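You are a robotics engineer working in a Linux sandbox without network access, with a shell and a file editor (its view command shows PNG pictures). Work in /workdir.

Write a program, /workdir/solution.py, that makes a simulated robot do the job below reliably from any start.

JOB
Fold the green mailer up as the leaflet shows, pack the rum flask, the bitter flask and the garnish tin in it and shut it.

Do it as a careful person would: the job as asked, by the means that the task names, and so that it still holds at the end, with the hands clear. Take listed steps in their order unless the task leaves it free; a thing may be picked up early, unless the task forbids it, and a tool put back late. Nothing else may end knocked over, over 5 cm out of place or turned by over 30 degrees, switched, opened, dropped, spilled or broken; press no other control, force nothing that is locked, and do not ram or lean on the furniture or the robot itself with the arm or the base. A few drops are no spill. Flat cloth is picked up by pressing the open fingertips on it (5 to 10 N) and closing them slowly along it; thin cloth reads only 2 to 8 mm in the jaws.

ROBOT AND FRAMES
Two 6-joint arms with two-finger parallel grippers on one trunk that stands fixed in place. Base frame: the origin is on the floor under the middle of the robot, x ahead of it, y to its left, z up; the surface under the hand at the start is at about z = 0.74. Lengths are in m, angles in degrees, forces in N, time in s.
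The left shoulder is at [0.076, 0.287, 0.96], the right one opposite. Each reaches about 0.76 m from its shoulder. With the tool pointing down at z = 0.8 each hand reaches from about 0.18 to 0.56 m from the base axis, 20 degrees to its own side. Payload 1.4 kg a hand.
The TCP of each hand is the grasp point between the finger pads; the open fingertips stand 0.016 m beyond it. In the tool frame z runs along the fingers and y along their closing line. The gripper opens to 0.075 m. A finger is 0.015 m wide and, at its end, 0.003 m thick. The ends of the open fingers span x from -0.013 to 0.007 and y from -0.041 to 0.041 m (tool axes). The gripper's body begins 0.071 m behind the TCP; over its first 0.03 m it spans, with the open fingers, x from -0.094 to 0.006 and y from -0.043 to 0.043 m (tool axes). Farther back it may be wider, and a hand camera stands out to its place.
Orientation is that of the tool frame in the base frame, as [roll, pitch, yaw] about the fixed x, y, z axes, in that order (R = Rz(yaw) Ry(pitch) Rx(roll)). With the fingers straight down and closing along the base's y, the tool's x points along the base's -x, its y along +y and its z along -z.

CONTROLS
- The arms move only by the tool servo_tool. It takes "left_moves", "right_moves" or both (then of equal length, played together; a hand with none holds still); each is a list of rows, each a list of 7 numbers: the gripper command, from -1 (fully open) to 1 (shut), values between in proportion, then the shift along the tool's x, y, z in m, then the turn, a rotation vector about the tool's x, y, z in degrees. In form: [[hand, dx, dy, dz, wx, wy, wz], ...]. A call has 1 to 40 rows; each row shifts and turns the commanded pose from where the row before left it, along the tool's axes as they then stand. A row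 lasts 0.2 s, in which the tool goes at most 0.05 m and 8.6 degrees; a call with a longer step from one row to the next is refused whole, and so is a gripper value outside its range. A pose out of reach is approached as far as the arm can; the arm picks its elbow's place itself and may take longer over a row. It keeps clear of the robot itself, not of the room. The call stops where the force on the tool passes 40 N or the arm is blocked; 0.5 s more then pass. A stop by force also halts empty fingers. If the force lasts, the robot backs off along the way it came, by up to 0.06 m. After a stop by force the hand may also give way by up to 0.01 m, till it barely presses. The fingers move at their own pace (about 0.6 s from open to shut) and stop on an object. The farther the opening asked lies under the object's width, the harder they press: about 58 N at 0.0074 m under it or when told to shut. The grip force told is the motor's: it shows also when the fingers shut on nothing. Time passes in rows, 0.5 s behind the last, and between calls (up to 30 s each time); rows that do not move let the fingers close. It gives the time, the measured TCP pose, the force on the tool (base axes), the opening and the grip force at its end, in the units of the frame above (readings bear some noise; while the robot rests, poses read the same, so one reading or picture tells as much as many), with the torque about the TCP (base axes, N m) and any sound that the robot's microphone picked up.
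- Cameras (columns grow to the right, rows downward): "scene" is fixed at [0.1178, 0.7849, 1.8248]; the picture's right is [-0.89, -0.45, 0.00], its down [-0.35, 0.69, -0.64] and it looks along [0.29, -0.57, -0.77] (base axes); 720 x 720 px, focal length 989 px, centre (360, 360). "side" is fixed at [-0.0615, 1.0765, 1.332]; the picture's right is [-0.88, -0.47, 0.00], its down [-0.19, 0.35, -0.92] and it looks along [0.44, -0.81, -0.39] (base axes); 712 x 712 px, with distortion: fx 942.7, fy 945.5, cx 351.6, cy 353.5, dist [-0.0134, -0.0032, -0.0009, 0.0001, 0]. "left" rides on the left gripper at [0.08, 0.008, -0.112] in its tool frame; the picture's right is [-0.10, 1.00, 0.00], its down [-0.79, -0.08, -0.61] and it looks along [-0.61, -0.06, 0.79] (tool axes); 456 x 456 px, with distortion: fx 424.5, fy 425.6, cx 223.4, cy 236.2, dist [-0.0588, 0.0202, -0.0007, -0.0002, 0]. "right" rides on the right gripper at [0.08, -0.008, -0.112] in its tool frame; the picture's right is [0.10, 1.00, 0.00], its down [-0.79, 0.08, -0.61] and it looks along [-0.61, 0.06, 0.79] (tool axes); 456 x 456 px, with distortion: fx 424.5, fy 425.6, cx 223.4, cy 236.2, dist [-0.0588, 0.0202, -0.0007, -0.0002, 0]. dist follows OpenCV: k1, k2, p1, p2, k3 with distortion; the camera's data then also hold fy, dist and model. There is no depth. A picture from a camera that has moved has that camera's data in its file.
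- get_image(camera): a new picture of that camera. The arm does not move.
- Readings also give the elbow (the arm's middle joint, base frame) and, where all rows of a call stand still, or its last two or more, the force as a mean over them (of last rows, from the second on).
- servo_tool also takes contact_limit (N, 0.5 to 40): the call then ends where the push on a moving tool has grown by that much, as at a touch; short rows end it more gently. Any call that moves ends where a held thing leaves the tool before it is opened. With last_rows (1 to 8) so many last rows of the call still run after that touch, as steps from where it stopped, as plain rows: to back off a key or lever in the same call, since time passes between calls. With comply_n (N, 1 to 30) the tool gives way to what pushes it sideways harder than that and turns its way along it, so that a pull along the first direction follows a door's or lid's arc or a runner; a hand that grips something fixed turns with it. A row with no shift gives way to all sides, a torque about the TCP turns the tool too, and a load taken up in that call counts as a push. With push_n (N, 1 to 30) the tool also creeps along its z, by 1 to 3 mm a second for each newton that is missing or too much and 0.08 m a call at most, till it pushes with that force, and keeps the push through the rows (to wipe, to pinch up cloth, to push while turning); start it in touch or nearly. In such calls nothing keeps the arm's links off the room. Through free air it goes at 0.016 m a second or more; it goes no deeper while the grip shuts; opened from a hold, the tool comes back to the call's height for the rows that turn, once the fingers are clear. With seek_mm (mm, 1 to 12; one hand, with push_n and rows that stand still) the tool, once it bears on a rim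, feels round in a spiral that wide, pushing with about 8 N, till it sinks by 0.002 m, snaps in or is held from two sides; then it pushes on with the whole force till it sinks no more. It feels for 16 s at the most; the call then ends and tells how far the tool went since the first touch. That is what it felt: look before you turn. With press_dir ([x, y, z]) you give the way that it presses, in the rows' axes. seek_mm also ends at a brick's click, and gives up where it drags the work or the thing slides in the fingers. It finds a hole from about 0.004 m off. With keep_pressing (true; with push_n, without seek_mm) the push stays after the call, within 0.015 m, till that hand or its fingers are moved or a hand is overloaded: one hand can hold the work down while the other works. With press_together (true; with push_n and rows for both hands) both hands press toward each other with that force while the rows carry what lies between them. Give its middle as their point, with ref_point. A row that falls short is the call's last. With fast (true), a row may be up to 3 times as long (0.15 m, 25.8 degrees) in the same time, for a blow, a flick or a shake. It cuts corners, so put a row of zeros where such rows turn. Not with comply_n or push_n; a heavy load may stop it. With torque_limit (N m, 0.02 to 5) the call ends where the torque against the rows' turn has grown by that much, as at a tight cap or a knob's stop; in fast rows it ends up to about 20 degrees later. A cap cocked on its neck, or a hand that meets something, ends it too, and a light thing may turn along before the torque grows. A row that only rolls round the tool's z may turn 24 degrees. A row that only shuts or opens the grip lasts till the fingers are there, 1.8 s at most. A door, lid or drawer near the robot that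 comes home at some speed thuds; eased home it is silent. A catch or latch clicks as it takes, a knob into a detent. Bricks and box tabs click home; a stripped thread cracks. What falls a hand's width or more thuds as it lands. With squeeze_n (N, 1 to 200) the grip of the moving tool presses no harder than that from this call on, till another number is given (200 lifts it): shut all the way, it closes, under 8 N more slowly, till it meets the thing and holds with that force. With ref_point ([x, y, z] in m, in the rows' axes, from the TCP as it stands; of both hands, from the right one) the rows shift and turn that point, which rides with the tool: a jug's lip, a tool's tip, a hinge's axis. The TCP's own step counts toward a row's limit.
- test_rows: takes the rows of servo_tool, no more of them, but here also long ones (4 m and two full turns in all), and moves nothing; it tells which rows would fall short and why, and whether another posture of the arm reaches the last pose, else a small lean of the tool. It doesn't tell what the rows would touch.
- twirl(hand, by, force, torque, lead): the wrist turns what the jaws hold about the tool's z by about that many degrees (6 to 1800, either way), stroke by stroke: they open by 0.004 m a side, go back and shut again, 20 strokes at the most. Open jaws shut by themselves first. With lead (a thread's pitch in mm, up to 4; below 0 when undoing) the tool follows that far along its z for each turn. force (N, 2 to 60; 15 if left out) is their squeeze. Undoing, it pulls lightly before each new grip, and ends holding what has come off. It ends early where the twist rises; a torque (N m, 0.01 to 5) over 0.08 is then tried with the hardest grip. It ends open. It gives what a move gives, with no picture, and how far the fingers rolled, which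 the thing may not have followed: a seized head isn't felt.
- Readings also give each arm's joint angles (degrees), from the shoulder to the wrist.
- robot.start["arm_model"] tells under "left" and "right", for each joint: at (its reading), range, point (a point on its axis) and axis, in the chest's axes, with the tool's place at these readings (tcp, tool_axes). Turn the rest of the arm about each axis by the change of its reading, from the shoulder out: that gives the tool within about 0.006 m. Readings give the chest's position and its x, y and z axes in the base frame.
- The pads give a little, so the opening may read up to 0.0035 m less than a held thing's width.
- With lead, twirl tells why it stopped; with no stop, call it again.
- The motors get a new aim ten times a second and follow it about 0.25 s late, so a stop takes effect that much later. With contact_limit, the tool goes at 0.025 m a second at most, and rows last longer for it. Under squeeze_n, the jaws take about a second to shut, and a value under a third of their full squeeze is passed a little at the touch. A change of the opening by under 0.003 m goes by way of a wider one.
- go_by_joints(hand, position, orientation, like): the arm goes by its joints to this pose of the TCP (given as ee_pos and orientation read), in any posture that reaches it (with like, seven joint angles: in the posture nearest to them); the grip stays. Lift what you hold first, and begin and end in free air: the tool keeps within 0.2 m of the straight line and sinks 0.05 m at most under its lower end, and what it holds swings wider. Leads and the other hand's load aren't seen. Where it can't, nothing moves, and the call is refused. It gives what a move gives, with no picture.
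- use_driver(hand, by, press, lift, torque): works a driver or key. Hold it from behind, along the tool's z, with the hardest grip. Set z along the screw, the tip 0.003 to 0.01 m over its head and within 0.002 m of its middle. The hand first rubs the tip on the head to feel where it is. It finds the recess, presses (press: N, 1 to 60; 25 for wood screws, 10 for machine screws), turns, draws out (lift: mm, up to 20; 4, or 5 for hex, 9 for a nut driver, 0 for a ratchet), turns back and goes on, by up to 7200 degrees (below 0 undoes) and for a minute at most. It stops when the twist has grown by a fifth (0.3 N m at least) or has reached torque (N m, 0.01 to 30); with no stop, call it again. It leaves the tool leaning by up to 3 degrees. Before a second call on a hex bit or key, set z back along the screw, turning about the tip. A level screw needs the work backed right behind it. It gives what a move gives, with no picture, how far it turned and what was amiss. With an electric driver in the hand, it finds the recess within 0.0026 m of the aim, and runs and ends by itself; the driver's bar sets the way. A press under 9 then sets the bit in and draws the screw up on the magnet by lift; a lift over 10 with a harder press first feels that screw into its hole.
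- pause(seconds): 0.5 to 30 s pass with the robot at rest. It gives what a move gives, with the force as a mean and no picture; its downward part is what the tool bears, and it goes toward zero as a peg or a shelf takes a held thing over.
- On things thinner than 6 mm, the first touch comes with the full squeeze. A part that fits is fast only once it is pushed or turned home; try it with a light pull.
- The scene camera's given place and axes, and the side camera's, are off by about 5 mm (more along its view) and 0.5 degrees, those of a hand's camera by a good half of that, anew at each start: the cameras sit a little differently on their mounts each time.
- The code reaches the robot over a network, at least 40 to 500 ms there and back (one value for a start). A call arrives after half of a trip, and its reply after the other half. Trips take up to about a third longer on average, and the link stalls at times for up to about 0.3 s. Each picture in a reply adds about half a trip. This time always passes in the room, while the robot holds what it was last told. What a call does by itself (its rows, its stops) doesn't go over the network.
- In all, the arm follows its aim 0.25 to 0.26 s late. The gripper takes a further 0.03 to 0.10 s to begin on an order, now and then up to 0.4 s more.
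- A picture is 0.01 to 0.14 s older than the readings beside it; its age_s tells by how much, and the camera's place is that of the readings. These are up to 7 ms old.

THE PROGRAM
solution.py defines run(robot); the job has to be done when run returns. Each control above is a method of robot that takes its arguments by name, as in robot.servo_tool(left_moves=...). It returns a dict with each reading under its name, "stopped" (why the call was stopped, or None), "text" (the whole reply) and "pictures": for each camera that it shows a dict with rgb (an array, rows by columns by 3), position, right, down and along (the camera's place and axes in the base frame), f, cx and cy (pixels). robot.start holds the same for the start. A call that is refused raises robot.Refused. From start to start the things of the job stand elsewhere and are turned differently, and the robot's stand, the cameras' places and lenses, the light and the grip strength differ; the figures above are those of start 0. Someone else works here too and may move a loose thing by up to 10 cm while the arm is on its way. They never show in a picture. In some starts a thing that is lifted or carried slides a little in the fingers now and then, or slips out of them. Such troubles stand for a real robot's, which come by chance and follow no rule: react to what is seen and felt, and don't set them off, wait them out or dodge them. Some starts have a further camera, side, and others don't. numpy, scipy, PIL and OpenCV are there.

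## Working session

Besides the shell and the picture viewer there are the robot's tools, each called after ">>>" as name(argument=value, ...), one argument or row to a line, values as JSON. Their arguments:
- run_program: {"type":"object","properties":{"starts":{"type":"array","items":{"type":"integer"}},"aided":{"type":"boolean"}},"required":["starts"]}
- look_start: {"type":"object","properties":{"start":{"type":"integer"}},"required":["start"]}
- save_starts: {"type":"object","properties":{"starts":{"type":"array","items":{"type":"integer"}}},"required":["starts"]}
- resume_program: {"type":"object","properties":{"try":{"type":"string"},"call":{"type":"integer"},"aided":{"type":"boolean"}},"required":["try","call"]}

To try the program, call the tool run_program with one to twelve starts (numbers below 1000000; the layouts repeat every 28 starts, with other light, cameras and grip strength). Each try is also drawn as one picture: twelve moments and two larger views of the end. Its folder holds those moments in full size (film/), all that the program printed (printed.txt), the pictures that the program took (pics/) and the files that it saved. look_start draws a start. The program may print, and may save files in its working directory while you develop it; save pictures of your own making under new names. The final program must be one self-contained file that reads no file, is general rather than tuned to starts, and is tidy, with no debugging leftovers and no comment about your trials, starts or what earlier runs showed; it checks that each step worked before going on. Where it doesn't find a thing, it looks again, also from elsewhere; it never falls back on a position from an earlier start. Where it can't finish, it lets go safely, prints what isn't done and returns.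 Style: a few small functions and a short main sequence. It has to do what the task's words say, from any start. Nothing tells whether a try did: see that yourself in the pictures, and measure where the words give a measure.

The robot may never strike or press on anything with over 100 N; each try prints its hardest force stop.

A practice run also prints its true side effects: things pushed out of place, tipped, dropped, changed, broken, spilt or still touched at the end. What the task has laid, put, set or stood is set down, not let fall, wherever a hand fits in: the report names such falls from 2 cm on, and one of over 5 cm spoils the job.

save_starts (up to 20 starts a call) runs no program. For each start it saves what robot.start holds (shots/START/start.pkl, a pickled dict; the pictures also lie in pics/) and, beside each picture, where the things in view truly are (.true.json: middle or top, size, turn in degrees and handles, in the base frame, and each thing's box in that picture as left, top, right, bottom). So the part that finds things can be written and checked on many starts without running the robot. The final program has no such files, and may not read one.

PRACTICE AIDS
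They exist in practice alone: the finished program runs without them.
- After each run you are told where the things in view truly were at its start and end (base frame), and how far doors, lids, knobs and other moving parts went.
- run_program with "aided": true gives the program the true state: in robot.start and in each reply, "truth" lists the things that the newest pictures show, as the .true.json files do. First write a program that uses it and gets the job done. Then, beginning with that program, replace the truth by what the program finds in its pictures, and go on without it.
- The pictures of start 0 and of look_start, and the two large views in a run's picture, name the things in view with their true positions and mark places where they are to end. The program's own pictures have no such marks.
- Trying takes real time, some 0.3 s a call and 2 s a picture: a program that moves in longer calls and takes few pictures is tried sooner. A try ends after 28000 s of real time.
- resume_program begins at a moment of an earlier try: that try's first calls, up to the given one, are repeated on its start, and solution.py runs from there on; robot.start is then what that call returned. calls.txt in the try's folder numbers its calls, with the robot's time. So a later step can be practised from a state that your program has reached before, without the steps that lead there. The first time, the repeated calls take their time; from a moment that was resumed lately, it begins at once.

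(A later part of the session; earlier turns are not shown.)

```bash
cd /workdir; cat dev/aid.py dev/dry.py dev/rp.py dev/lay2.py
```

```text
from eyes import *
import pickle,os,glob
np.set_printoptions(suppress=True,linewidth=200)
NAMES={'front':'front wall','back':'back wall','lid':'lid','flap':'tuck flap'}
for s in('left ','right '): NAMES.update({s+'front ear':s+'front ear',s+'back ear':s+'back ear',s+'wing':s+'lid wing',s+'outer':s+'outer wall',s+'top':s+'wall top',s+'inner':s+'inner wall'})
def dry(r): return type(r).__name__=='Dry'
def things(truth): return {t['name']:t for t in truth or []}
def true_folds(truth):
    t=things(truth); return {k:t['green mailer '+v]['now'] for k,v in NAMES.items() if 'green mailer '+v in t}
def true_box(truth,full=False):
    t=things(truth);f=true_folds(truth);F=panel_frames(f);P=[];Q=[];
    if len([n for n in f if PANELS[n][0]=='base'])+('green mailer' in t)<2: return None
    if 'green mailer' in t: P.append([0,0,1.4]);Q.append(t['green mailer']['centre'])
    for n in f:
        par,pt,out,poly=PANELS[n];p=par
        while p!='base' and p in f: p=PANELS[p][0]
        if p!='base': continue
        poly=np.array(poly);P.append(apply(F[n],[*(poly.min(0)+poly.max(0))/2,0]));Q.append(t['green mailer '+NAMES[n]]['centre'])
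    full=full and len(P)>3
    P=np.array(P)/1000;Q=np.array(Q);p,q=P-P.mean(0),Q-Q.mean(0)
    if full:
        R=Rotation.align_vectors(q,p)[0].as_matrix();return frame(Q.mean(0)-R@P.mean(0),R)
    R=rot(Z,np.degrees(np.arctan2((p[:,0]*q[:,1]-p[:,1]*q[:,0]).sum(),(p[:,:2]*q[:,:2]).sum())))
    return frame([*(Q.mean(0)-R@P.mean(0))[:2],TABLE],R)
def short(n): return n.replace('left ','l').replace('right ','r').replace(' ear','E').replace('front','fr').replace('back','bk')
def nums(v,k=0): return ' '.join('%.*f'%(k,x) for x in v)
def truth_of(A): return getattr(A.robot,'truth',None)
def rep(A,tag,hands='',*names):
    if dry(A.robot): A.robot.note(tag);return
    B=A.B;tr=truth_of(A);f=true_folds(tr);T=true_box(tr,True);o=['#%d'%A.calls,tag]
    for h in SIDE:
        if h[0] in hands: o.append('%s[%s] F[%s] w%.1f'%(h[0],nums(A.tip(h,B)),nums(B[:3,:3].T@A.last[h+'_wrist_force']),A.width(h)))
    if T is not None and hasattr(A,'W'): D=gap(B,A.W@T);o+=['%s=%s'%(short(n),f.get(n)) for n in names]+['box[%s|%s]'%(nums(D[3:]),nums(D[:3]))]
    print(*o)
def states(f):
    out=[]
    with open(f,'rb') as g:
        try:
            while True: out.append(pickle.load(g))
        except EOFError: return out
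def recall(run,call,start='*'):
    return [v for v in states(glob.glob('/workdir/runs/%03d_start%s/state.pkl'%(run,start))[0]) if v['calls']<=call][-1]|{'calls':call}
class Logged:
    def __init__(s,robot): s.r=robot;s.start=robot.start;s.Refused=robot.Refused;s.truth=robot.start.get('truth')
    def __getattr__(s,n):
        def f(**k):
            with open('state.pkl','ab') as g: pickle.dump({k:v for k,v in s.A.__dict__.items() if k not in('robot','last','told')}|{'truth':s.truth,'next':n,'last':{k:v for k,v in s.A.last.items() if k not in('pictures','truth')}},g)
            r=getattr(s.r,n)(**k);s.A.calls+=1
            if 'truth' in r: s.truth=r['truth']
            for l in r.get('text','').split('\n'):
                if any(w in l for w in('click','thud','crack','heard','sound')): print('  HEARD',l[:150])
            return r
        return f
def setup(robot,resume=None):
    if dry(robot):
        robot.state=resume and recall(*resume);return robot.arms()
    L=Logged(robot)
    if resume:
        A=Bench.__new__(Bench);A.__dict__.update(recall(*resume));A.robot=L
        if 'left_ee_pos' in robot.start: A.last=robot.start
        for h in SIDE:
            d=(A.reading(h)-A.aim[h])[:3,3]*1000;print('resume',h,d.round(1))
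            if not A.spot[h].load.any() and norm(d)>4: A.aim[h]=A.reading(h)
    else: A=Bench(L);A.calls=0
    L.A=A;return A
"""Kinematic stand-in: python3 dev/dry.py [start]; reports the least slack between rep() marks."""
import sys,runpy,pickle;sys.path[:0]=['/workdir/dev','/workdir']
from srch import *
import core,eyes,viz
from eyes import *
class Dry:
    dry=True
    class Refused(Exception): pass
    def __init__(s,start=26,full=True):
        st=viz.start(start);m=viz.truth(start)['green mailer'];s.B0=frame([*m['centre'][:2],.74],rot(Z,m['yaw']));s.truth=list(viz.truth(start).values())
        s.T={h:frame(st[h+'_ee_pos'],Rotation.from_euler('xyz',st[h+'_orientation'],degrees=True).as_matrix()) for h in SIDE};s.w={'left':75,'right':75}
        s.state,s.t,s.worst,s.n,s.full,s.notes=None,0,{},0,full,[];s.start=s.reply()|{'pictures':st['pictures']}
    def reply(s):
        r={'stopped':None,'text':'','clock':s.t}
        for h in SIDE: r.update({h+'_ee_pos':s.T[h][:3,3],h+'_orientation':Rotation.from_matrix(s.T[h][:3,:3]).as_euler('xyz',degrees=True),h+'_gripper_width':max(s.w[h],2.5)/1000,h+'_finger_force':0,h+'_wrist_force':np.zeros(3)})
        return r
    def arms(s):
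        A=s.A=Bench(s);A.B=s.B0;A.calls=0
        if s.state:
            A.__dict__.update(s.state);A.aim={h:A.to_aim(h,A.spot[h].pose) for h in SIDE};s.T=dict(A.aim);s.w=dict(A.grip);A.last=s.reply()
        to=A.to_aim;A.to_aim=lambda h,T,load=None:to(h,T)
        return A
    def low(s,k,v):
        s.worst[k]=min(s.worst.get(k,1e9),v)
    def pause(s,seconds): s.t+=seconds;return s.reply()
    def servo_tool(s,left_moves=None,right_moves=None,**o):
        M={h:m for h,m in(('left',left_moves),('right',right_moves)) if m};n=len(list(M.values())[0]);s.t+=n*.2+.6;s.n+=1
        Bi=np.linalg.inv(s.A.B);F=panel_frames(s.A.folds);trees={k:cKDTree(apply(F[k],PP[k])) for k in PANELS} if s.full else {}
        for i in range(n):
            for h,m in M.items():
                r=m[i];s.T[h]=s.T[h]@frame(r[1:4],Rotation.from_rotvec(r[4:],degrees=True).as_matrix());s.w[h]=(1-r[0])*37.5
                assert norm(r[1:4])<=.05 and norm(r[4:])<=8.6
                g=margin(h,s.T[h]);s.low(h[0]+'joint',g)
                s.low(h[0]+'trunk',trunk(np.vstack([apply(s.T[h],BODY[h]),links(h,joints(h,s.T[h]))[:330]])))
            if i%2==0 or i==n-1:
                C={h:cloud(h,s.A.from_aim(h,s.T[h]),s.w[h]) for h in SIDE};P={h:np.vstack(list(C[h].values())) for h in SIDE}
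                s.low('hands',cKDTree(P['left']).query(P['right'],distance_upper_bound=.1)[0].min()*1000-20)
                for h in M:
                    b=apply(Bi,np.vstack([v for k,v in C[h].items() if k not in('tip','fing')]))*1000;s.low(h[0]+'table',b[:,2].min()-3)
                    for k,t in trees.items(): s.low(h[0]+'/'+k,t.query(b,distance_upper_bound=20)[0].min())
        return s.reply()
    def note(s,tag):
        bad=' '.join('%s:%.0f'%kv for kv in s.worst.items() if kv[1]<8);s.worst={}
        if bad: print('%4.0f'%s.t,tag,bad)
if __name__=='__main__':
    R=Dry(int(sys.argv[1]) if len(sys.argv)>1 else 26);runpy.run_path('/workdir/solution.py')['run'](R);R.note('end');print(R.n,'calls',R.t)
"""Replay helpers: the views of a logged run."""
import sys,json,time;sys.path[:0]=['/workdir','/workdir/dev']
from aid import *
from PIL import Image
def pic(f):
    p=json.load(open(f[:-4]+'.json'));p['rgb']=np.array(Image.open(f).convert('RGB'));return p
class Shot:
    def __init__(s,p): s.p=p
    def get_image(s,camera): return {'pictures':{camera:s.p}}
def bench(st,robot=None):
    A=Bench.__new__(Bench);A.__dict__.update(st);A.robot=robot;return A
def shots(run,start):
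    d='/workdir/runs/%03d_start%d/'%(run,start);S=states(d+'state.pkl');fs=[f for f in sorted(glob.glob(d+'pics/*.png')) if int(os.path.basename(f).split('_')[0])>0]
    I=[i for i,s in enumerate(S) if s['next']=='get_image'];fs=fs[-len(I):]
    return S,[(S[i],f,S[min(i+1,len(S)-1)].get('truth')) for i,f in zip(I,fs)]
def view(st,f,noise=(.2,1),**over):
    return bench(st|over,Shot(pic(f))).view(f.split('_')[-1][:-4],noise)
from vt import *
def blank(s): m=viz.truth(s)['green mailer'];return frame([*m['centre'][:2],.74],rot(Z,m['yaw']))
def board(s):
    t=viz.truth(s);P=np.array([t[n]['centre'] for n in('rum flask','bitter flask','garnish tin') if n in t]);d=unit([*(P[-1]-P[0])[:2],0])
    c=t['goods board']['centre'] if 'goods board' in t else t['bitter flask']['centre'];return frame([*c[:2],.74],np.column_stack([d,np.cross(Z,d),Z]))
if __name__=='__main__':
  ims=[]
  for s in range(28):
    d=viz.start(s);p=d['pictures']['scene'];v=make_view(p,camera_pose(p),[],None);c=np.array([.45,.1,.74]);cell=.004;H=130
    im=top_view(v,v.rgb[...,::-1].copy(),c,H,cell);px=lambda P:np.round((np.array(P)[:,:2]-c[:2])/cell+H).astype(np.int32)
    B=blank(s);G=frame((.42,.21,.74));w=gap(B,G)[2]
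    for t in np.linspace(0,1,7)[1:]:
        C=frame(B[:3,3]+(G-B)[:3,3]*t,rot(Z,w*t)@B[:3,:3]);P=rims(C,{'front':90})[0];m=drawn(im.shape[:2],(P[:,:2]-c[:2])/cell+H).astype(np.uint8)
        cv2.drawContours(im,cv2.findContours(m,cv2.RETR_EXTERNAL,cv2.CHAIN_APPROX_NONE)[0],-1,(255,0,0) if t<1 else (0,0,255),1)
    cv2.polylines(im,[px(apply(board(s),[(.145,.06,0),(-.145,.06,0),(-.145,-.06,0),(.145,-.06,0)]))],True,(255,255,255),1)
    for x in(.163,.7): cv2.polylines(im,[px([(x,-.4),(x,.6)])],False,(0,255,255),1)
    im=np.ascontiguousarray(im.transpose(1,0,2)[::-1,::-1][30:-30]);cv2.putText(im,str(s),(3,15),0,.5,(255,255,255),2);ims.append(im)
  sheet(ims,7)
```

```bash
cd /workdir; ls runs | tail -30; ls runs/058_start26 runs/058_start26/film; cat dev/vt.py dev/chk.py dev/srch.py dev/far.py dev/col.py viz.py
```

```text
032_start26
033_start26
034_start26
035_start26
036_start26
037_start26
038_start26
039_start26
040_start26
041_start26
042_start26
043_start26
044_start26
045_start26
046_start26
047_start26
048_start26
049_start26
050_start26
051_start26
052_start26
053_start26
054_start26
055_start26
056_start26
057_start26
058_start0
058_start15
058_start26
058_start7
runs/058_start26:
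calls.txt
film
film.png
pics
printed.txt
solution.py
state.pkl

runs/058_start26/film:
00_0s.png
01_14s.png
02_29s.png
03_37s.png
04_52s.png
05_66s.png
06_85s.png
07_98s.png
08_116s.png
09_126s.png
10_142s.png
11_149s.png
import sys,time;sys.path[:0]=['/workdir','/workdir/dev']
import viz,pickle
from vision import *
def reading(st,h): return frame(st[h+'_ee_pos'],Rotation.from_euler('xyz',st[h+'_orientation'],degrees=True).as_matrix())
def show(v,f=None,i=0,size=456):
    im=v.rgb[...,::-1].copy();im[v.clear==0]=im[v.clear==0]*.6+(60,0,60)
    if f is not None:
        P,F=rims(f.B,f.folds);pose=f.poses[i];u=project(v.K,pose,P+np.sign(((pose[:3,3]-P)*F).sum(1,keepdims=True))*F);used,n,g=edge_gaps(v,u,3)
        for p,e in zip(u[used],g): cv2.circle(im,tuple(np.round(p*8).astype(int)),8,(255,255,0) if abs(e)<1.5 else (0,0,255),-1,cv2.LINE_AA,3)
    return cv2.resize(im,(size,size),interpolation=cv2.INTER_AREA)
def sheet(ims,cols,out='/tmp/m.png'):
    ims=ims+[ims[0]*0]*(-len(ims)%cols);cv2.imwrite(out,np.vstack([np.hstack(ims[i:i+cols]) for i in range(0,len(ims),cols)]))
FLAT=dict.fromkeys(PANELS,0.0)
if __name__=='__main__':
    ims=[]
    for s in range(28):
        d=viz.start(s);m=viz.truth(s)['green mailer'];B=frame([*m['centre'][:2],.74],rot(Z,m['yaw']))
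        parts=sum([arm_parts(h,reading(d,h),75) for h in SIDE],[]);o=[s]
        for c,noise in(('scene',(.5,5)),('left',(3,10))):
            t=time.time();p=d['pictures'][c];v=make_view(p,camera_pose(p),parts,noise);C=search(v,frame((.45,.1,.74)),FLAT,180) if c=='scene' else B;f=fit([v],B,FLAT,{'place':.01,'yaw':.01},(40,40,30,20,12,8,5,3,3,3));D=np.linalg.inv(B)@C;o+=[(D[:2,3]*1000).round(),turn_of(D[:3,:3])[2].round()]*(c=='scene')
            e=np.linalg.inv(v.pose)@f.poses[0];o+=[c,f.count,round(f.share,2),turn_of(e[:3,:3]).round(1),(e[:3,3]*1000).round(),'%.2fs'%(time.time()-t)]
            if s in(0,1,2,4,5,23): ims.append(show(v,f))
        print(*o)
    sheet(ims,4)
import cv2
from model import *
from shape import *
from scipy.spatial import cKDTree
def cloud(h,T,w):
    q=joints(h,T); f=fingers(w/1000)
    parts={'tip':apply(T,f[f[:,2]>.004]),'fing':apply(T,f[f[:,2]<=.004]),'body':apply(T,BODY[h][BODY[h][:,0]<.02]),'cam':apply(T,BODY[h][BODY[h][:,0]>=.02])}
    if q is not None: parts['arm']=links(h,q)
    return parts
def pdist(P,poly):
    a=np.array(poly,float);b=np.roll(a,-1,0);d=b-a;p=P[:,None,:2]-a
    t=np.clip((p*d).sum(2)/(d*d).sum(1),0,1);e=np.linalg.norm(p-t[...,None]*d,axis=2).min(1)
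    cr=((a[:,1]>P[:,1:2])!=(b[:,1]>P[:,1:2]))&(P[:,:1]<a[:,0]+(P[:,1:2]-a[:,1])*d[:,0]/(d[:,1]+1e-9))
    e[cr.sum(1)%2==1]=0
    return np.hypot(e,P[:,2])-1.4
def clear(h,T,w,B,folds,other=None,lim=8,skip=()):
    out=[];F=panel_frames(folds);C=cloud(h,T,w)
    for part,P in C.items():
        P=apply(np.linalg.inv(B),P)*1000
        if part!='tip':
            if P[:,2].min()<lim: out.append((P[:,2].min(),part,'table'))
        for n,(_,_,_,poly) in PANELS.items():
            if n in skip or (part=='tip' and n=='base'): continue
            d=pdist(apply(np.linalg.inv(F[n]),P),poly).min()
            if d<lim: out.append((d,part,n))
    if other:
        O=cloud(*other);tree=cKDTree(np.vstack(list(O.values())))
        for part,P in C.items():
            d=tree.query(P)[0].min()*1000
            if d<lim+15: out.append((d,part,'HAND'))
    return ' '.join('%s/%s:%.0f'%(a,b.replace('left ','l').replace('right ','r').replace(' ',''),d) for d,a,b in sorted(out))
def draw(hands,B,folds,views=((0,0),(90,0),(0,89)),size=420,k=.85,c=(0,0,90)):
    ims=[]
    for az,el in views:
        im=np.full((size,size,3),255,np.uint8);R=rot(X,el)@rot(Z,-az)
        pr=lambda P:(((np.asarray(P)-c)@R.T)[:,[0,2]]*[k,-k]+size/2).astype(np.int32)
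        for (h,T,w),col in zip(hands,((200,80,0),(0,0,200),(0,150,200),(150,0,150))):
            for P in cloud(h,T,w).values():
                u=pr(apply(np.linalg.inv(B),P)*1000);u=u[((u>=0)&(u<size)).all(1)];im[u[:,1],u[:,0]]=col
        for n,F in panel_frames(folds).items(): cv2.polylines(im,[pr(apply(F,np.c_[PANELS[n][3],np.zeros(len(PANELS[n][3]))]))],True,(0,130,0),1)
        ims.append(im)
    return np.hstack(ims)

def trunk(P):
    return 1000*min(np.maximum(P[:,0]-.163,P[:,2]-.853).min(),np.maximum(np.hypot(P[:,0]-.06,abs(P[:,1])-.3)-.07,P[:,2]-.97).min())
from chk import *
from core import *
import itertools
def box_at(x,y,yaw=-90): return frame((x,y,TABLE),rot(Z,yaw))
def _pts(poly,s=2.5):
    poly=np.array(poly,float);lo,hi=poly.min(0),poly.max(0)
    g=np.stack(np.meshgrid(np.arange(lo[0],hi[0],s),np.arange(lo[1],hi[1],s)),-1).reshape(-1,2);g=np.c_[g,0*g[:,0]]
    e=np.vstack([a+(b-a)*np.linspace(0,1,int(np.linalg.norm(b-a)/1.5)+2)[:,None] for a,b in zip(poly,np.roll(poly,-1,0))])
    return np.vstack([g[pdist(g,poly)<-1.39],np.c_[e,0*e[:,0]]])
PP={n:_pts(p[3]) for n,p in PANELS.items()}
def tree(folds,names):
    F=panel_frames(folds);return cKDTree(np.vstack([apply(F[n],PP[n]) for n in names]),balanced_tree=False,compact_nodes=False)
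def rate(h,Bs,tip,ang,w,finger,trees,others,touch,items=False):
    """least slack (mm / deg) of one pose, with its name"""
    out=[]
    for B in Bs:
        T=hand_at(B,tip,ang,w,finger).pose;m=margin(h,T);out.append((m,'joint'))
        if m<0: return (m-60,'joint')
        L=links(h,joints(h,T));out.append((trunk(np.vstack([apply(T,BODY[h]),L[:330]])),'trunk'))
    T=hand_at(np.eye(4),tip,ang,w,finger).pose;f=fingers(w/1000);d=16-f[:,2]*1000
    f=apply(T,f)*1000;b=apply(T,BODY[h])*1000;L=apply(np.linalg.inv(B),L)*1000;allp=np.vstack([b,L])
    out.append((allp[:,2].min()-5,'table'));out.append(((f[:,2]+12-d*.25)[d>8].min(),'ftable'))
    if items: 
        k=allp[:,0]>items
        if k.any(): out.append((allp[k,2].min()-32,'items'))
    if min(out)[0]<0: return (min(out)[0]-30,min(out)[1])
    out.append((trees[0].query(allp,distance_upper_bound=30)[0].min()-4,'body'))
    if trees[1] is not None: out.append((trees[1].query(f,distance_upper_bound=30)[0].min()*1.5,'finger'))
    for Fi,poly,sg in trees[2]:
        p=apply(Fi,f);k=(pdist(p*[1,1,0],poly)<-1.39)&(d>touch)
        if k.any(): out.append(((-sg*p[k,2]-1.4)[:].min()*2+8,'touch'))
    if others is not None: out.append((others.query(np.vstack([allp,f]),distance_upper_bound=50)[0].min()-12,'hand'))
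    return min(out)
def prep(h,Bs,wp,other):
    names=list(PANELS);t=wp.get('on',[]);fo=wp['folds']
    trees=[tree(fo,names),tree(fo,[n for n in names if n not in t and n not in wp.get('skip',[])]),[(np.linalg.inv(panel_frames(fo)[n]),PANELS[n][3],wp.get('sign',1)) for n in t]]
    o=wp.get('other',other)
    if o is not None:
        B=Bs[-1];o=cKDTree(apply(np.linalg.inv(B),np.vstack(list(cloud(OTHER[h],hand_at(B,*o).pose,o[2] if len(o)>2 else 0).values())))*1000)
    return trees,o
def check(h,Bs,wps,angs,other=None,touch=8,items=False):
    for wp,a in zip(wps,angs):
        trees,o=prep(h,Bs,wp,other);r=rate(h,Bs,wp['tip'],a,wp.get('w',0),wp.get('finger'),trees,o,touch,items)
        print('  ',np.round(wp['tip']),a,'%.0f %s'%r,[joints(h,hand_at(B,wp['tip'],a,wp.get('w',0),wp.get('finger')).pose).round().astype(int).tolist() if r[1]=='joint' and r[0]>-149 else '' for B in Bs])
def search(h,Bs,wps,rights,backs,cams,other=None,touch=8,items=False,cap=14,smooth=.02):
    G=np.array(list(itertools.product(rights,backs,cams)),float);Rq=Rotation.from_matrix([attitude(*g) for g in G]).as_quat()
    D=np.degrees(2*np.arccos(np.clip(abs(Rq@Rq.T),0,1)));C=smooth*D+(D/30)**2*smooth*30;cost=None;back=[]
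    for wp in wps:
        trees,o=prep(h,Bs,wp,other)
        s=np.array([rate(h,Bs,wp['tip'],g,wp.get('w',0),wp.get('finger'),trees,o,touch,items)[0] for g in G])
        c=(np.maximum(cap-s,0)/5)**2
        if cost is None: cost=c
        else: M=cost[:,None]+C;back.append(M.argmin(0));cost=M.min(0)+c
    k=[cost.argmin()]
    for b in back[::-1]: k.append(b[k[-1]])
    angs=[tuple(int(v) for v in G[i]) for i in k[::-1]];check(h,Bs,wps,angs,other,touch,items);return angs
from lay2 import *
from chk import BODY,fingers
import itertools
G=lambda F,tip,lean,tilt,w=60: hand_at(F@frame(np.array(tip)/1000,rot(Y,tilt))@frame(-np.array(tip)/1000),tip,(0,-lean,-90),w).pose
for s in range(28):
    t=viz.truth(s);o=[]
    for n in('rum flask','bitter flask','garnish tin'):
        if n not in t: o.append('?');continue
        I0=frame((*t[n]['centre'][:2],.75),rot(Z,t[n]['yaw']));r=[]
        for h in SIDE:
          for name,leans,tilts,ds,ys in(('plain',(36,),(0,),(0,),(4,)),('tilt',(36,),(-12,0,12),(0,),(4,)),('wide',(30,44),(-15,0,15),(-20,0,20),(-20,4))):
            m=max(margin(h,G(I0@frame(R=rot(Z,f+d)),(0,y,4),l,k)) for f in(0,180) for l in leans for k in tilts for d in ds for y in ys)
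            if m>2: r.append(h[0]+name);break
        if not any(x[0]=='r' and x!='rwide' for x in r):
            away=unit([*(I0[:2,3]-(.06,-.3)),0]);F=frame(I0[:3,3],rot(Z,np.degrees(np.arctan2(-away[0],away[1]))))
            hook=[l for l in range(30,80,5) if max(margin('right',hand_at(F,(0,35,10),(0,-l,c)).pose) for c in(0,-180))>2]
            need=next(d for d in range(0,400,10) if max(margin('right',G(frame(-away*d/1000)@I0@frame(R=rot(Z,f)),(0,4,4),36,0)) for f in(0,180))>3)
            r.append('hook%s need%d ang%d'%(hook[:1],need,np.degrees(np.arccos(abs(I0[:3,1]@away)))))
        o.append(n[0]+':'+','.join(r))
    print(s,*o)
from lay2 import *
S={k:[] for k in('rum','bitter','tin','wood','cap','rl','bl','pine')}
for s in range(28):
    d=viz.start(s);t=viz.truth(s);parts=sum([arm_parts(h,reading(d,h),75) for h in SIDE],[])
    m=t['green mailer'];B=blank(s)
    for c,noise in(('scene',(.5,5)),):
        p=d['pictures'][c];v=make_view(p,camera_pose(p),parts,noise);v=v._replace(pose=fit([v],B,FLAT,{'place':.01,'yaw':.01},(20,12,8,5,3,3)).poses[0])
        L=np.log(cv2.GaussianBlur(v.rgb.astype(np.float32),(0,0),.7)+6);F=np.dstack([L[...,0]-L[...,1],L[...,1]-L[...,2],L[...,0]])
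        def add(k,P):
            u=project(v.K,v.pose,P).round().astype(int);u=u[(u>=0).all(1)&(u<720).all(1)];u=u[v.clear[u[:,1],u[:,0]]>0];S[k]+=list(F[u[:,1],u[:,0]])
        grid=lambda xs,ys,z=0:np.array([(x,y,z) for x in xs for y in ys])/1000
        for n,k in(('rum flask','rum'),('bitter flask','bitter'),('garnish tin','tin')):
            if n not in t: continue
            I=frame((*t[n]['centre'][:2],.77),rot(Z,t[n]['yaw']))
            if k=='tin': add(k,apply(I,grid((-18,18),range(-10,36,5))));add('pine',apply(I,grid((0,),(10,))))
            else: add(k,apply(I,grid(range(-12,13,6),(-37,-33))));add('cap',apply(I,grid((0,),(36,38),-4)));add(k[0]+'l',apply(I,grid((-9,9),(-18,-6,8))))
        P=np.random.rand(600,3)*[.35,.4,0]+[.35,-.45,.74];b=apply(inv(board(s)),P);add('wood',P[(abs(b[:,0])>.17)|(abs(b[:,1])>.09)])
np.set_printoptions(precision=2,suppress=True,linewidth=200)
for k,a in S.items():
    a=np.array(a);print(k,len(a),*[np.percentile(a[:,i],(1,5,25,50,75,95,99)) for i in range(3)])
import numpy as np,cv2,json,pickle,glob
def project(cam,P):
    P=np.asarray(P,float); d=P-np.asarray(cam['position'])
    x=d@np.asarray(cam['right']);y=d@np.asarray(cam['down']);z=d@np.asarray(cam['along'])
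    x=x/z;y=y/z
    if cam.get('dist') is not None:
        k1,k2,p1,p2,k3=cam['dist'];r2=x*x+y*y;g=1+k1*r2+k2*r2*r2+k3*r2**3
        x,y=x*g+2*p1*x*y+p2*(r2+2*x*x),y*g+p1*(r2+2*y*y)+2*p2*x*y
    return np.stack([cam['f']*x+cam['cx'],cam.get('fy',cam['f'])*y+cam['cy']],-1)
def rectify(cam,c,yaw,z,xr,yr,res):
    a=np.radians(yaw);X,Y=np.meshgrid(np.arange(xr[0],xr[1],res),np.arange(yr[1],yr[0],-res))
    P=np.stack([c[0]+X*np.cos(a)-Y*np.sin(a),c[1]+X*np.sin(a)+Y*np.cos(a),X*0+z],-1)
    uv=project(cam,P).astype(np.float32)
    return cv2.remap(cam['rgb'],uv[...,0]-.5,uv[...,1]-.5,cv2.INTER_CUBIC)
def truth(s):
    th={}
    for f in glob.glob(f'/workdir/shots/{s}/pics/*.true.json'):
        for t in json.load(open(f))['things']: th[t['name']]=t
    return th
def start(s): return pickle.load(open(f'/workdir/shots/{s}/start.pkl','rb'))
```

```bash
cd /workdir; cat runs/058_start26/printed.txt | cut -c1-220; for r in 050 052 057; do echo == $r; cat runs/${r}_start26/printed.txt | cut -c1-200 | head -70; done
```

```text
view left 127 0.98 track [-0.1  -0.65  0.9  -0.2   0.16  0.1 ] [-2.2  2.3  0.5]
view left 150 0.97 track [-0.12 -0.3   0.33  0.39  0.15 -0.21] [-2.1  2.  -1.3]
view left 112 0.99 track [-0.03 -0.33  0.51 -0.13 -0.14 -0.02] [-1.6  1.  -0.8]
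view left 248 0.99 track [-0.02 -0.27  0.14  0.19  0.23 -0.01] [-1.4  0.6  0.7]
view left 293 0.98 track [ 0.09 -0.08  0.01  0.17 -0.09 -0.11] [-0.5 -0.6 -0. ]
view left 130 0.98 track [ 0.12 -0.72  0.88 -0.35 -0.33 -0.06] [-2.1  1.2  0.4]
view left 172 0.97 track [-0.06 -0.09  0.07  0.09  0.07 -0.21] [-0.5  0.4  0.2]
view left 116 0.98 track [ 0.06  0.22 -0.22  0.27 -0.17 -0.39] [-0.5 -0.4 -0.2]
view left 239 0.99 track [-0.28  0.5  -0.44  0.46  0.22 -0.4 ] [ 0.8  1.6 -0.4]
view left 135 0.92 track [-0.14 -0.31  0.32 -0.37 -0.4  -0.71] [ 0.  -0.1  0.6]
view left 143 0.98 track [-0.32 -0.08 -0.32  0.75 -0.24 -0.72] [0.5 1.5 0.1]
view left 131 0.95 track [-0.36 -0.05  0.08  0.02 -0.24 -0.72] [ 0.3  1.5 -0.1]
view right 160 0.99 track [-0.07 -1.82  3.55 -1.85 -0.1  -0.  ] [-2.1 -1.8 -0.5]
view right 124 0.98 track [-0.01 -0.16  0.46 -0.03 -0.21  0.09] [-1.2 -1.4 -1.8]
view right 147 0.95 track [ 0.1  -0.49  0.72 -0.32 -0.03  0.1 ] [-1.6 -1.1  0. ]
view right 282 0.98 track [-0.06 -0.61  0.54  0.01 -0.24 -0.16] [-2.2 -0.2 -0.4]
view right 133 0.98 track [ 0.1  -0.52  0.98 -0.56 -0.48 -0.11] [-1.8 -0.6 -1.4]
view right 239 0.98 track [-0.06 -0.07  0.11  0.19 -0.01 -0.17] [-0.8 -0.9 -0.2]
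view right 130 0.98 track [ 0.09 -0.46  0.66 -0.5   0.13 -0.05] [-0.6 -0.1 -0.1]
view right 294 0.99 track [-0.16  0.32 -0.22  0.22  0.17 -0.14] [ 0.4 -1.1 -1.1]
view right 250 0.99 track [-0.42  0.53 -0.35  0.68 -0.42 -0.79] [ 0.2 -1.5 -0.1]
view right 121 0.96 track [-0.08 -0.2   0.29 -0.19 -0.1  -0.2 ] [ 0.2 -0.4  0.6]
view right 133 0.99 track [-0.04 -0.14  0.15  0.09 -0.09  0.02] [-0.7 -0.6 -0.1]
view right 165 0.99 track [-0.14 -0.12  0.2  -0.1  -0.24 -0.24] [-0.1 -0.7  0.1]
moved [-0.  -0.1  0.   1.5 -0.3  0.5] [ 0.   0.   0.  -1.4  1.   0. ] [12, 12]
adjust [-0.93 -4.27 -3.13 -0.18 -1.07 -1.62] [ 0.81  0.53 -0.34  0.1   0.74 -0.6  -0.1   0.04 -0.01  2.21  5.11 -1.92] [-0.58  0.16  0.36  0.78 -0.64 -0.66  0.19  0.02  0.01 -0.45 -2.39  6.26] rms 0.91
world [ 0.   0.  -0.6 -3.5  1.8 -0. ] 141.9
dict_keys(['stopped', 'text', 'taken', 'truth', 'pictures']) taken
== 050
resume left [0.7 1.1 0.9]
resume right [ 7.4 12.  11. ]
#256 down l[-97 -8 18] F[0 -1 1] w29.8 louter=89.8 ltop=69.6 linner=108.5 box[-0 -0 -0|0 0 -0]
#257 sq6 l[-96 -8 17] F[-1 -2 0] w9.2 louter=89.9 ltop=70.9 linner=109.1 box[-0 0 -0|0 0 -0]
  HEARD heard: click, click
#258 sq6 down l[-97 -7 14] F[-0 -1 9] w9.4 louter=89.7 ltop=80.5 linner=99.8 box[-0 0 -0|0 -0 -0]
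#259 sq15 l[-97 -7 13] F[-1 -5 8] w9.0 louter=89.7 ltop=80.5 linner=99.9 box[-0 0 -0|0 -0 -0]
#260 sq200 l[-97 -7 13] F[-0 -3 8] w8.7 louter=89.7 ltop=80.5 linner=99.9 box[-0 0 -0|1 -0 -0]
#261 sq6 l[-97 -7 13] F[0 -3 9] w9.0 louter=89.7 ltop=80.5 linner=99.8 box[-0 0 -0|1 -0 -0]
#262 sq6 down l[-97 -5 10] F[-1 -4 7] w9.1 louter=89.7 ltop=81.0 linner=99.3 box[-0 0 -0|1 -0 -0]
#263 open l[-97 -5 10] F[1 -0 1] w30.4 louter=89.6 ltop=80.9 linner=98.4 box[-0 0 -0|1 -0 -0]
#266 on l[-94 -7 71] F[0 0 1] w0.1 louter=89.6 ltop=80.9 linner=98.4 box[-0 0 -0|1 -0 -0]
#267 pressed l[-93 -13 64] F[-0 -3 13] w0.1 louter=90.4 ltop=85.9 linner=94.5 box[-0 0 -0|1 -0 -0]
#270 on l[-90 -6 72] F[-0 -1 1] w0.1 louter=89.5 ltop=84.9 linner=94.4 box[-0 0 -0|0 -0 -0]
#271 pressed l[-92 -16 62] F[0 -3 12] w0.1 louter=90.4 ltop=92.3 linner=88.1 box[-0 0 -0|0 -0 -0]
#274 on l[-96 -7 70] F[-1 -3 0] w0.1 louter=89.5 ltop=91.2 linner=88.1 box[-0 0 -0|0 -0 -0]
#275 pressed l[-96 -15 63] F[-1 -1 20] w0.1 louter=90.4 ltop=91.2 linner=88.1 box[-0 0 -0|0 -0 -0]
#278 free louter=89.5 ltop=91.2 linner=None bk=86.7 fr=86.9 box[-0 0 -0|0 0 -0]
== 052
resume left [-0.1  1.1  0.8]
resume right [ 7.7 12.2 11. ]
#281 carried r[42 -57 43] F[1 -3 0] w2.5 fr=86.8 box[-3 -2 1|-1 -0 -0]
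#286 let go fr=86.8 bk=86.7 box[0 -0 0|0 0 -0]
#292 grasp r[563 -40 12] F[2 2 -0] w41.6 box[0 0 -0|0 0 -0]
#293 lifted r[562 -41 85] F[0 -0 -3] w41.6 box[0 0 -0|0 0 -0]
#294 way r[198 -21 93] F[-1 5 -2] w41.6 box[-0 0 0|0 0 0]
#295 over r[-54 8 28] F[3 -4 0] w41.6 box[-0 -0 -1|0 0 -0]
#296 down r[-56 11 16] F[2 -2 3] w41.6 box[0 0 -0|0 0 0]
#297 open r[-59 12 17] F[-1 2 2] w45.9 box[0 1 -0|0 0 -0]
#299 out r[201 -19 99] F[-1 5 -0] w48.6 box[0 0 0|0 0 0]
    rum flask [-55.   2.  13.] 120.0
    garnish tin [403.  47.  19.] 92.0
#304 grasp r[484 6 13] F[-0 -1 1] w41.7 box[0 0 -0|0 0 -0]
#305 lifted r[483 5 85] F[-1 -1 -3] w41.7 box[0 0 0|0 -0 0]
#306 way r[200 -22 93] F[-0 5 -1] w41.7 box[-0 0 0|0 0 0]
#307 over r[53 8 28] F[-0 2 0] w41.7 box[-0 0 -0|0 -0 0]
#308 down r[52 9 16] F[1 -3 5] w41.7 box[0 0 -0|0 -0 0]
#309 open r[52 9 16] F[0 -3 1] w45.5 box[0 0 -0|0 -0 0]
#311 out r[199 -18 99] F[-1 5 0] w48.7 box[-0 0 0|0 0 0]
    rum flask [-55.   2.  13.] 120.0
    bitter flask [53.  3. 13.] 120.0
    garnish tin [403.  47.  19.] 92.0
#316 grasp r[404 53 14] F[1 2 0] w47.2 box[-0 -0 -0|-1 0 0]
#317 lifted r[404 51 86] F[-1 -5 -2] w47.2 box[-0 -0 0|0 0 -0]
#318 way r[199 -19 93] F[-1 4 -1] w47.2 box[-0 0 0|0 0 0]
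#319 over r[-1 8 23] F[4 -7 2] w47.2 box[0 -0 -1|-0 -0 -0]
#320 down r[-2 11 11] F[2 -3 4] w47.2 box[0 -0 -1|-0 -0 -0]
#321 open r[-3 11 12] F[1 0 0] w52.3 box[0 -0 -1|-0 -0 -0]
#323 out r[199 -18 98] F[-1 2 1] w55.5 box[-0 0 0|0 0 0]
    rum flask [-59.   3.  13.] 118.0
    bitter flask [59.  4. 13.] 123.0
    garnish tin [-0.  2. 12.] 120.0
#329 clamp l[-46 -59 44] F[-1 -1 0] w2.5 fr=86.8 box[0 -0 -0|0 -0 -0]
#331 held l[-47 -59 43] F[-0 -1 11] w2.5 fr=87.0 box[-0 0 -0|0 -0 -0]
#333 behind r[125 84 123] F[1 10 -0] w0.1 rwing=-0.2 bk=86.7 lid=None box[0 0 -0|-0 -0 0]
#334 fold120 r[72 32 126] F[2 -4 0] w0.1 rwing=122.1 bk=None lid=-4.0 box[0 1 -0|0 -0 0]
#335 fold168 r[44 66 124] F[2 -3 2] w0.1 rwing=172.0 bk=87.2 lid=-6.2 box[0 2 -0|0 0 1]
#339 rest rwing=90.7 bk=87.2 lid=None box[-0 1 -0|-0 0 1]
#344 let go fr=None bk=None box[1 0 0|-0 -0 -0]
#347 clamp r[43 -59 43] F[-0 -0 1] w2.6 fr=83.7 box[0 -0 -1|0 -0 0]
#349 held r[44 -58 41] F[1 -2 7] w2.6 fr=86.9 box[0 -0 -1|0 -0 -0]
#351 behind l[-129 82 123] F[-3 3 -1] w0.1 lwing=0.9 bk=87.2 lid=None box[-0 0 -0|0 0 -0]
#352 fold120 l[-71 30 126] F[-2 -4 -1] w0.1 lwing=127.3 bk=None lid=-3.1 box[-0 0 -0|0 0 -0]
#353 fold168 l[-47 64 121] F[-0 -2 2] w0.1 lwing=172.0 bk=86.8 lid=-5.7 box[-1 0 0|-0 0 0]
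#357 rest lwing=90.7 bk=86.8 lid=None box[-0 0 -0|0 0 -0]
#362 let go fr=None bk=None box[-0 0 -0|0 0 0]
#365 clamp l[-2 66 198] F[-1 -0 0] w2.3 flap=-1.0 lid=1.0 bk=86.8 box[-0 0 1|-0 0 -0]
#366 fold50 l[-1 49 191] F[0 -0 3] w2.3 flap=49.8 lid=1.5 bk=86.8 box[0 0 2|-2 0 0]
#367 fold95 l[1 44 174] F[-0 -1 2] w2.3 flap=84.4 lid=5.3 bk=86.8 box[3 15 2|-0 1 -1]
#369 held l[1 44 174] F[-0 -1 2] w2.3 flap=84.4 lid=5.3 bk=86.8 box[3 15 2|-0 1 -1]
#374 rest flap=None lid=None bk=None box[3 12 -0|-0 0 -0]
#379 backstop l[-23 66 -3] F[1 2 6] w0.0 flap=None lid=1.1 bk=86.8 box[-0 -0 1|-1 -0 -0]
#381 on r[0 41 209] F[-4 10 2] w0.0 flap=47.8 lid=1.1 bk=86.8 fr=87.1 lwing=90.7 rwing=90.7 box[0 0 0|-0 -0 0]
#382 shut88 r[-2 24 195] F[-1 5 3] w0.0 flap=64.0 lid=6.9 bk=86.8 fr=87.1 lwing=90.7 rwing=90.6 box[0 0 0|-0 -0 0]
#383 shut75 r[-3 1 176] F[-1 3 4] w0.0 flap=80.8 lid=14.6 bk=89.4 fr=87.1 lwing=90.7 rwing=90.6 box[0 0 0|-0 -0 0]
#384 shut55 r[-2 -33 136] F[-2 2 3] w0.0 flap=92.9 lid=39.6 bk=89.8 fr=87.0 lwing=90.7 rwing=90.6 box[1 0 1|-0 -1 0]
#385 shut35 r[-2 -50 92] F[0 -2 3] w0.0 flap=84.4 lid=64.6 bk=89.8 fr=87.0 lwing=90.7 rwing=90.6 box[-1 6 1|0 -0 1]
#386 shut26 r[-3 -53 74] F[-1 -2 4] w0.0 flap=80.9 lid=73.9 bk=89.8 fr=87.0 lwing=90.7 rwing=90.6 box[-1 6 1|0 -0 1]
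#387 shut23 r[-2 -54 70] F[1 -4 7] w0.0 flap=78.2 lid=75.9 bk=89.8 fr=87.1 lwing=90.7 rwing=90.6 box[-1 6 1|0 -0 1]
#390 off r[-2 -69 73] F[-2 3 -0] w0.0 flap=61.7 lid=73.8 bk=89.8 fr=87.1 lwing=90.6 rwing=90.6 box[-1 6 1|1 -0 1]
STOP None ['right hand out of reach, approached as far as the arm can: row 5 (row 5: the arm would meet the other arm; short by 0.004 m and 0.0 degrees)']
#392 press8 r[2 -34 77] F[-3 5 4] w0.0 flap=110.5 lid=75.2 bk=89.8 fr=87.0 lwing=90.6 rwing=90.6 box[1 2 12|-10 -0 1]
#393 press0 r[3 -39 63] F[0 -1 3] w0.0 flap=102.2 lid=82.4 bk=86.2 fr=86.3 lwing=90.6 rwing=90.6 box[1 1 8|-6 -0 1]
#394 pressed r[3 -48 52] F[-1 -3 3] w0.0 flap=93.4 lid=85.8 bk=83.7 fr=85.9 lwing=90.6 rwing=90.6 box[1 1 2|-1 -0 1]
#403 end flap=60.0 lid=None bk=None fr=85.8 lwing=90.3 rwing=90.3 box[18 46 -0|1 0 16]
== 057
resume left [0.1 2.3 2.1]
resume right [0.7 2.9 0.1]
#377 on l[1 61 215] F[6 5 2] w57.7 flap=47.6 lid=1.6 bk=87.1 fr=None box[-0 1 0|-0 -0 -0]
#378 shut65 l[-1 1 153] F[-3 -3 1] w57.6 flap=77.1 lid=21.9 bk=91.2 fr=84.9 box[-0 0 1|-0 0 -0]
#379 shut56 l[-1 -6 129] F[-1 0 6] w58.5 flap=91.2 lid=29.3 bk=91.2 fr=84.8 box[-0 0 1|-0 0 -0]
#380 shut53 l[-3 -6 118] F[1 -2 6] w57.9 flap=98.1 lid=35.9 bk=91.2 fr=84.8 box[-0 0 1|-0 0 -0]
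#381 shut50 l[-2 -0 106] F[-2 -5 5] w57.9 flap=116.0 lid=39.3 bk=91.2 fr=84.8 box[-0 0 1|-0 0 -0]
#382 shut34 l[-2 -9 88] F[2 -2 7] w58.0 flap=119.1 lid=55.4 bk=91.2 fr=84.8 box[-0 0 1|0 0 -0]
#383 shut18 l[-1 -18 70] F[-1 -1 4] w58.0 flap=113.4 lid=71.3 bk=91.2 fr=84.8 box[-0 1 1|0 0 -0]
#385 open l[-0 -23 78] F[-2 -1 5] w72.6 flap=99.2 lid=69.4 bk=91.2 fr=83.8 box[-0 1 1|0 1 -0]
#386 deep l[1 -27 68] F[-1 2 4] w72.6 flap=94.6 lid=82.4 bk=91.2 fr=83.7 box[-0 1 1|0 1 -0]
#387 off l[0 -66 91] F[1 1 1] w72.3 flap=94.6 lid=82.4 bk=None fr=83.7 box[0 1 -1|-0 0 -0]
#388 press l[1 -71 66] F[-1 0 3] w72.4 flap=91.0 lid=87.9 bk=None fr=83.7 box[0 1 -1|-0 0 -0]
#389 pressed l[1 -71 64] F[1 0 2] w72.4 flap=90.2 lid=88.9 bk=None fr=83.7 box[0 1 -1|-0 0 -0]
#391 off l[0 -70 90] F[-0 -0 -1] w72.3 flap=90.1 lid=89.0 bk=None fr=83.7 box[0 1 -1|0 0 0]
#393 wall l[-25 -63 54] F[-1 -2 0] w0.1 flap=90.1 lid=89.0 bk=91.2 fr=83.7 box[0 2 1|1 -0 -0]
#397 end flap=90.1 lid=89.0 bk=91.2 fr=83.7 box[0 1 1|0 -1 -0]
#398 end flap=90.1 lid=89.0 bk=91.2 fr=83.7 box[0 1 1|0 -1 -0]
```

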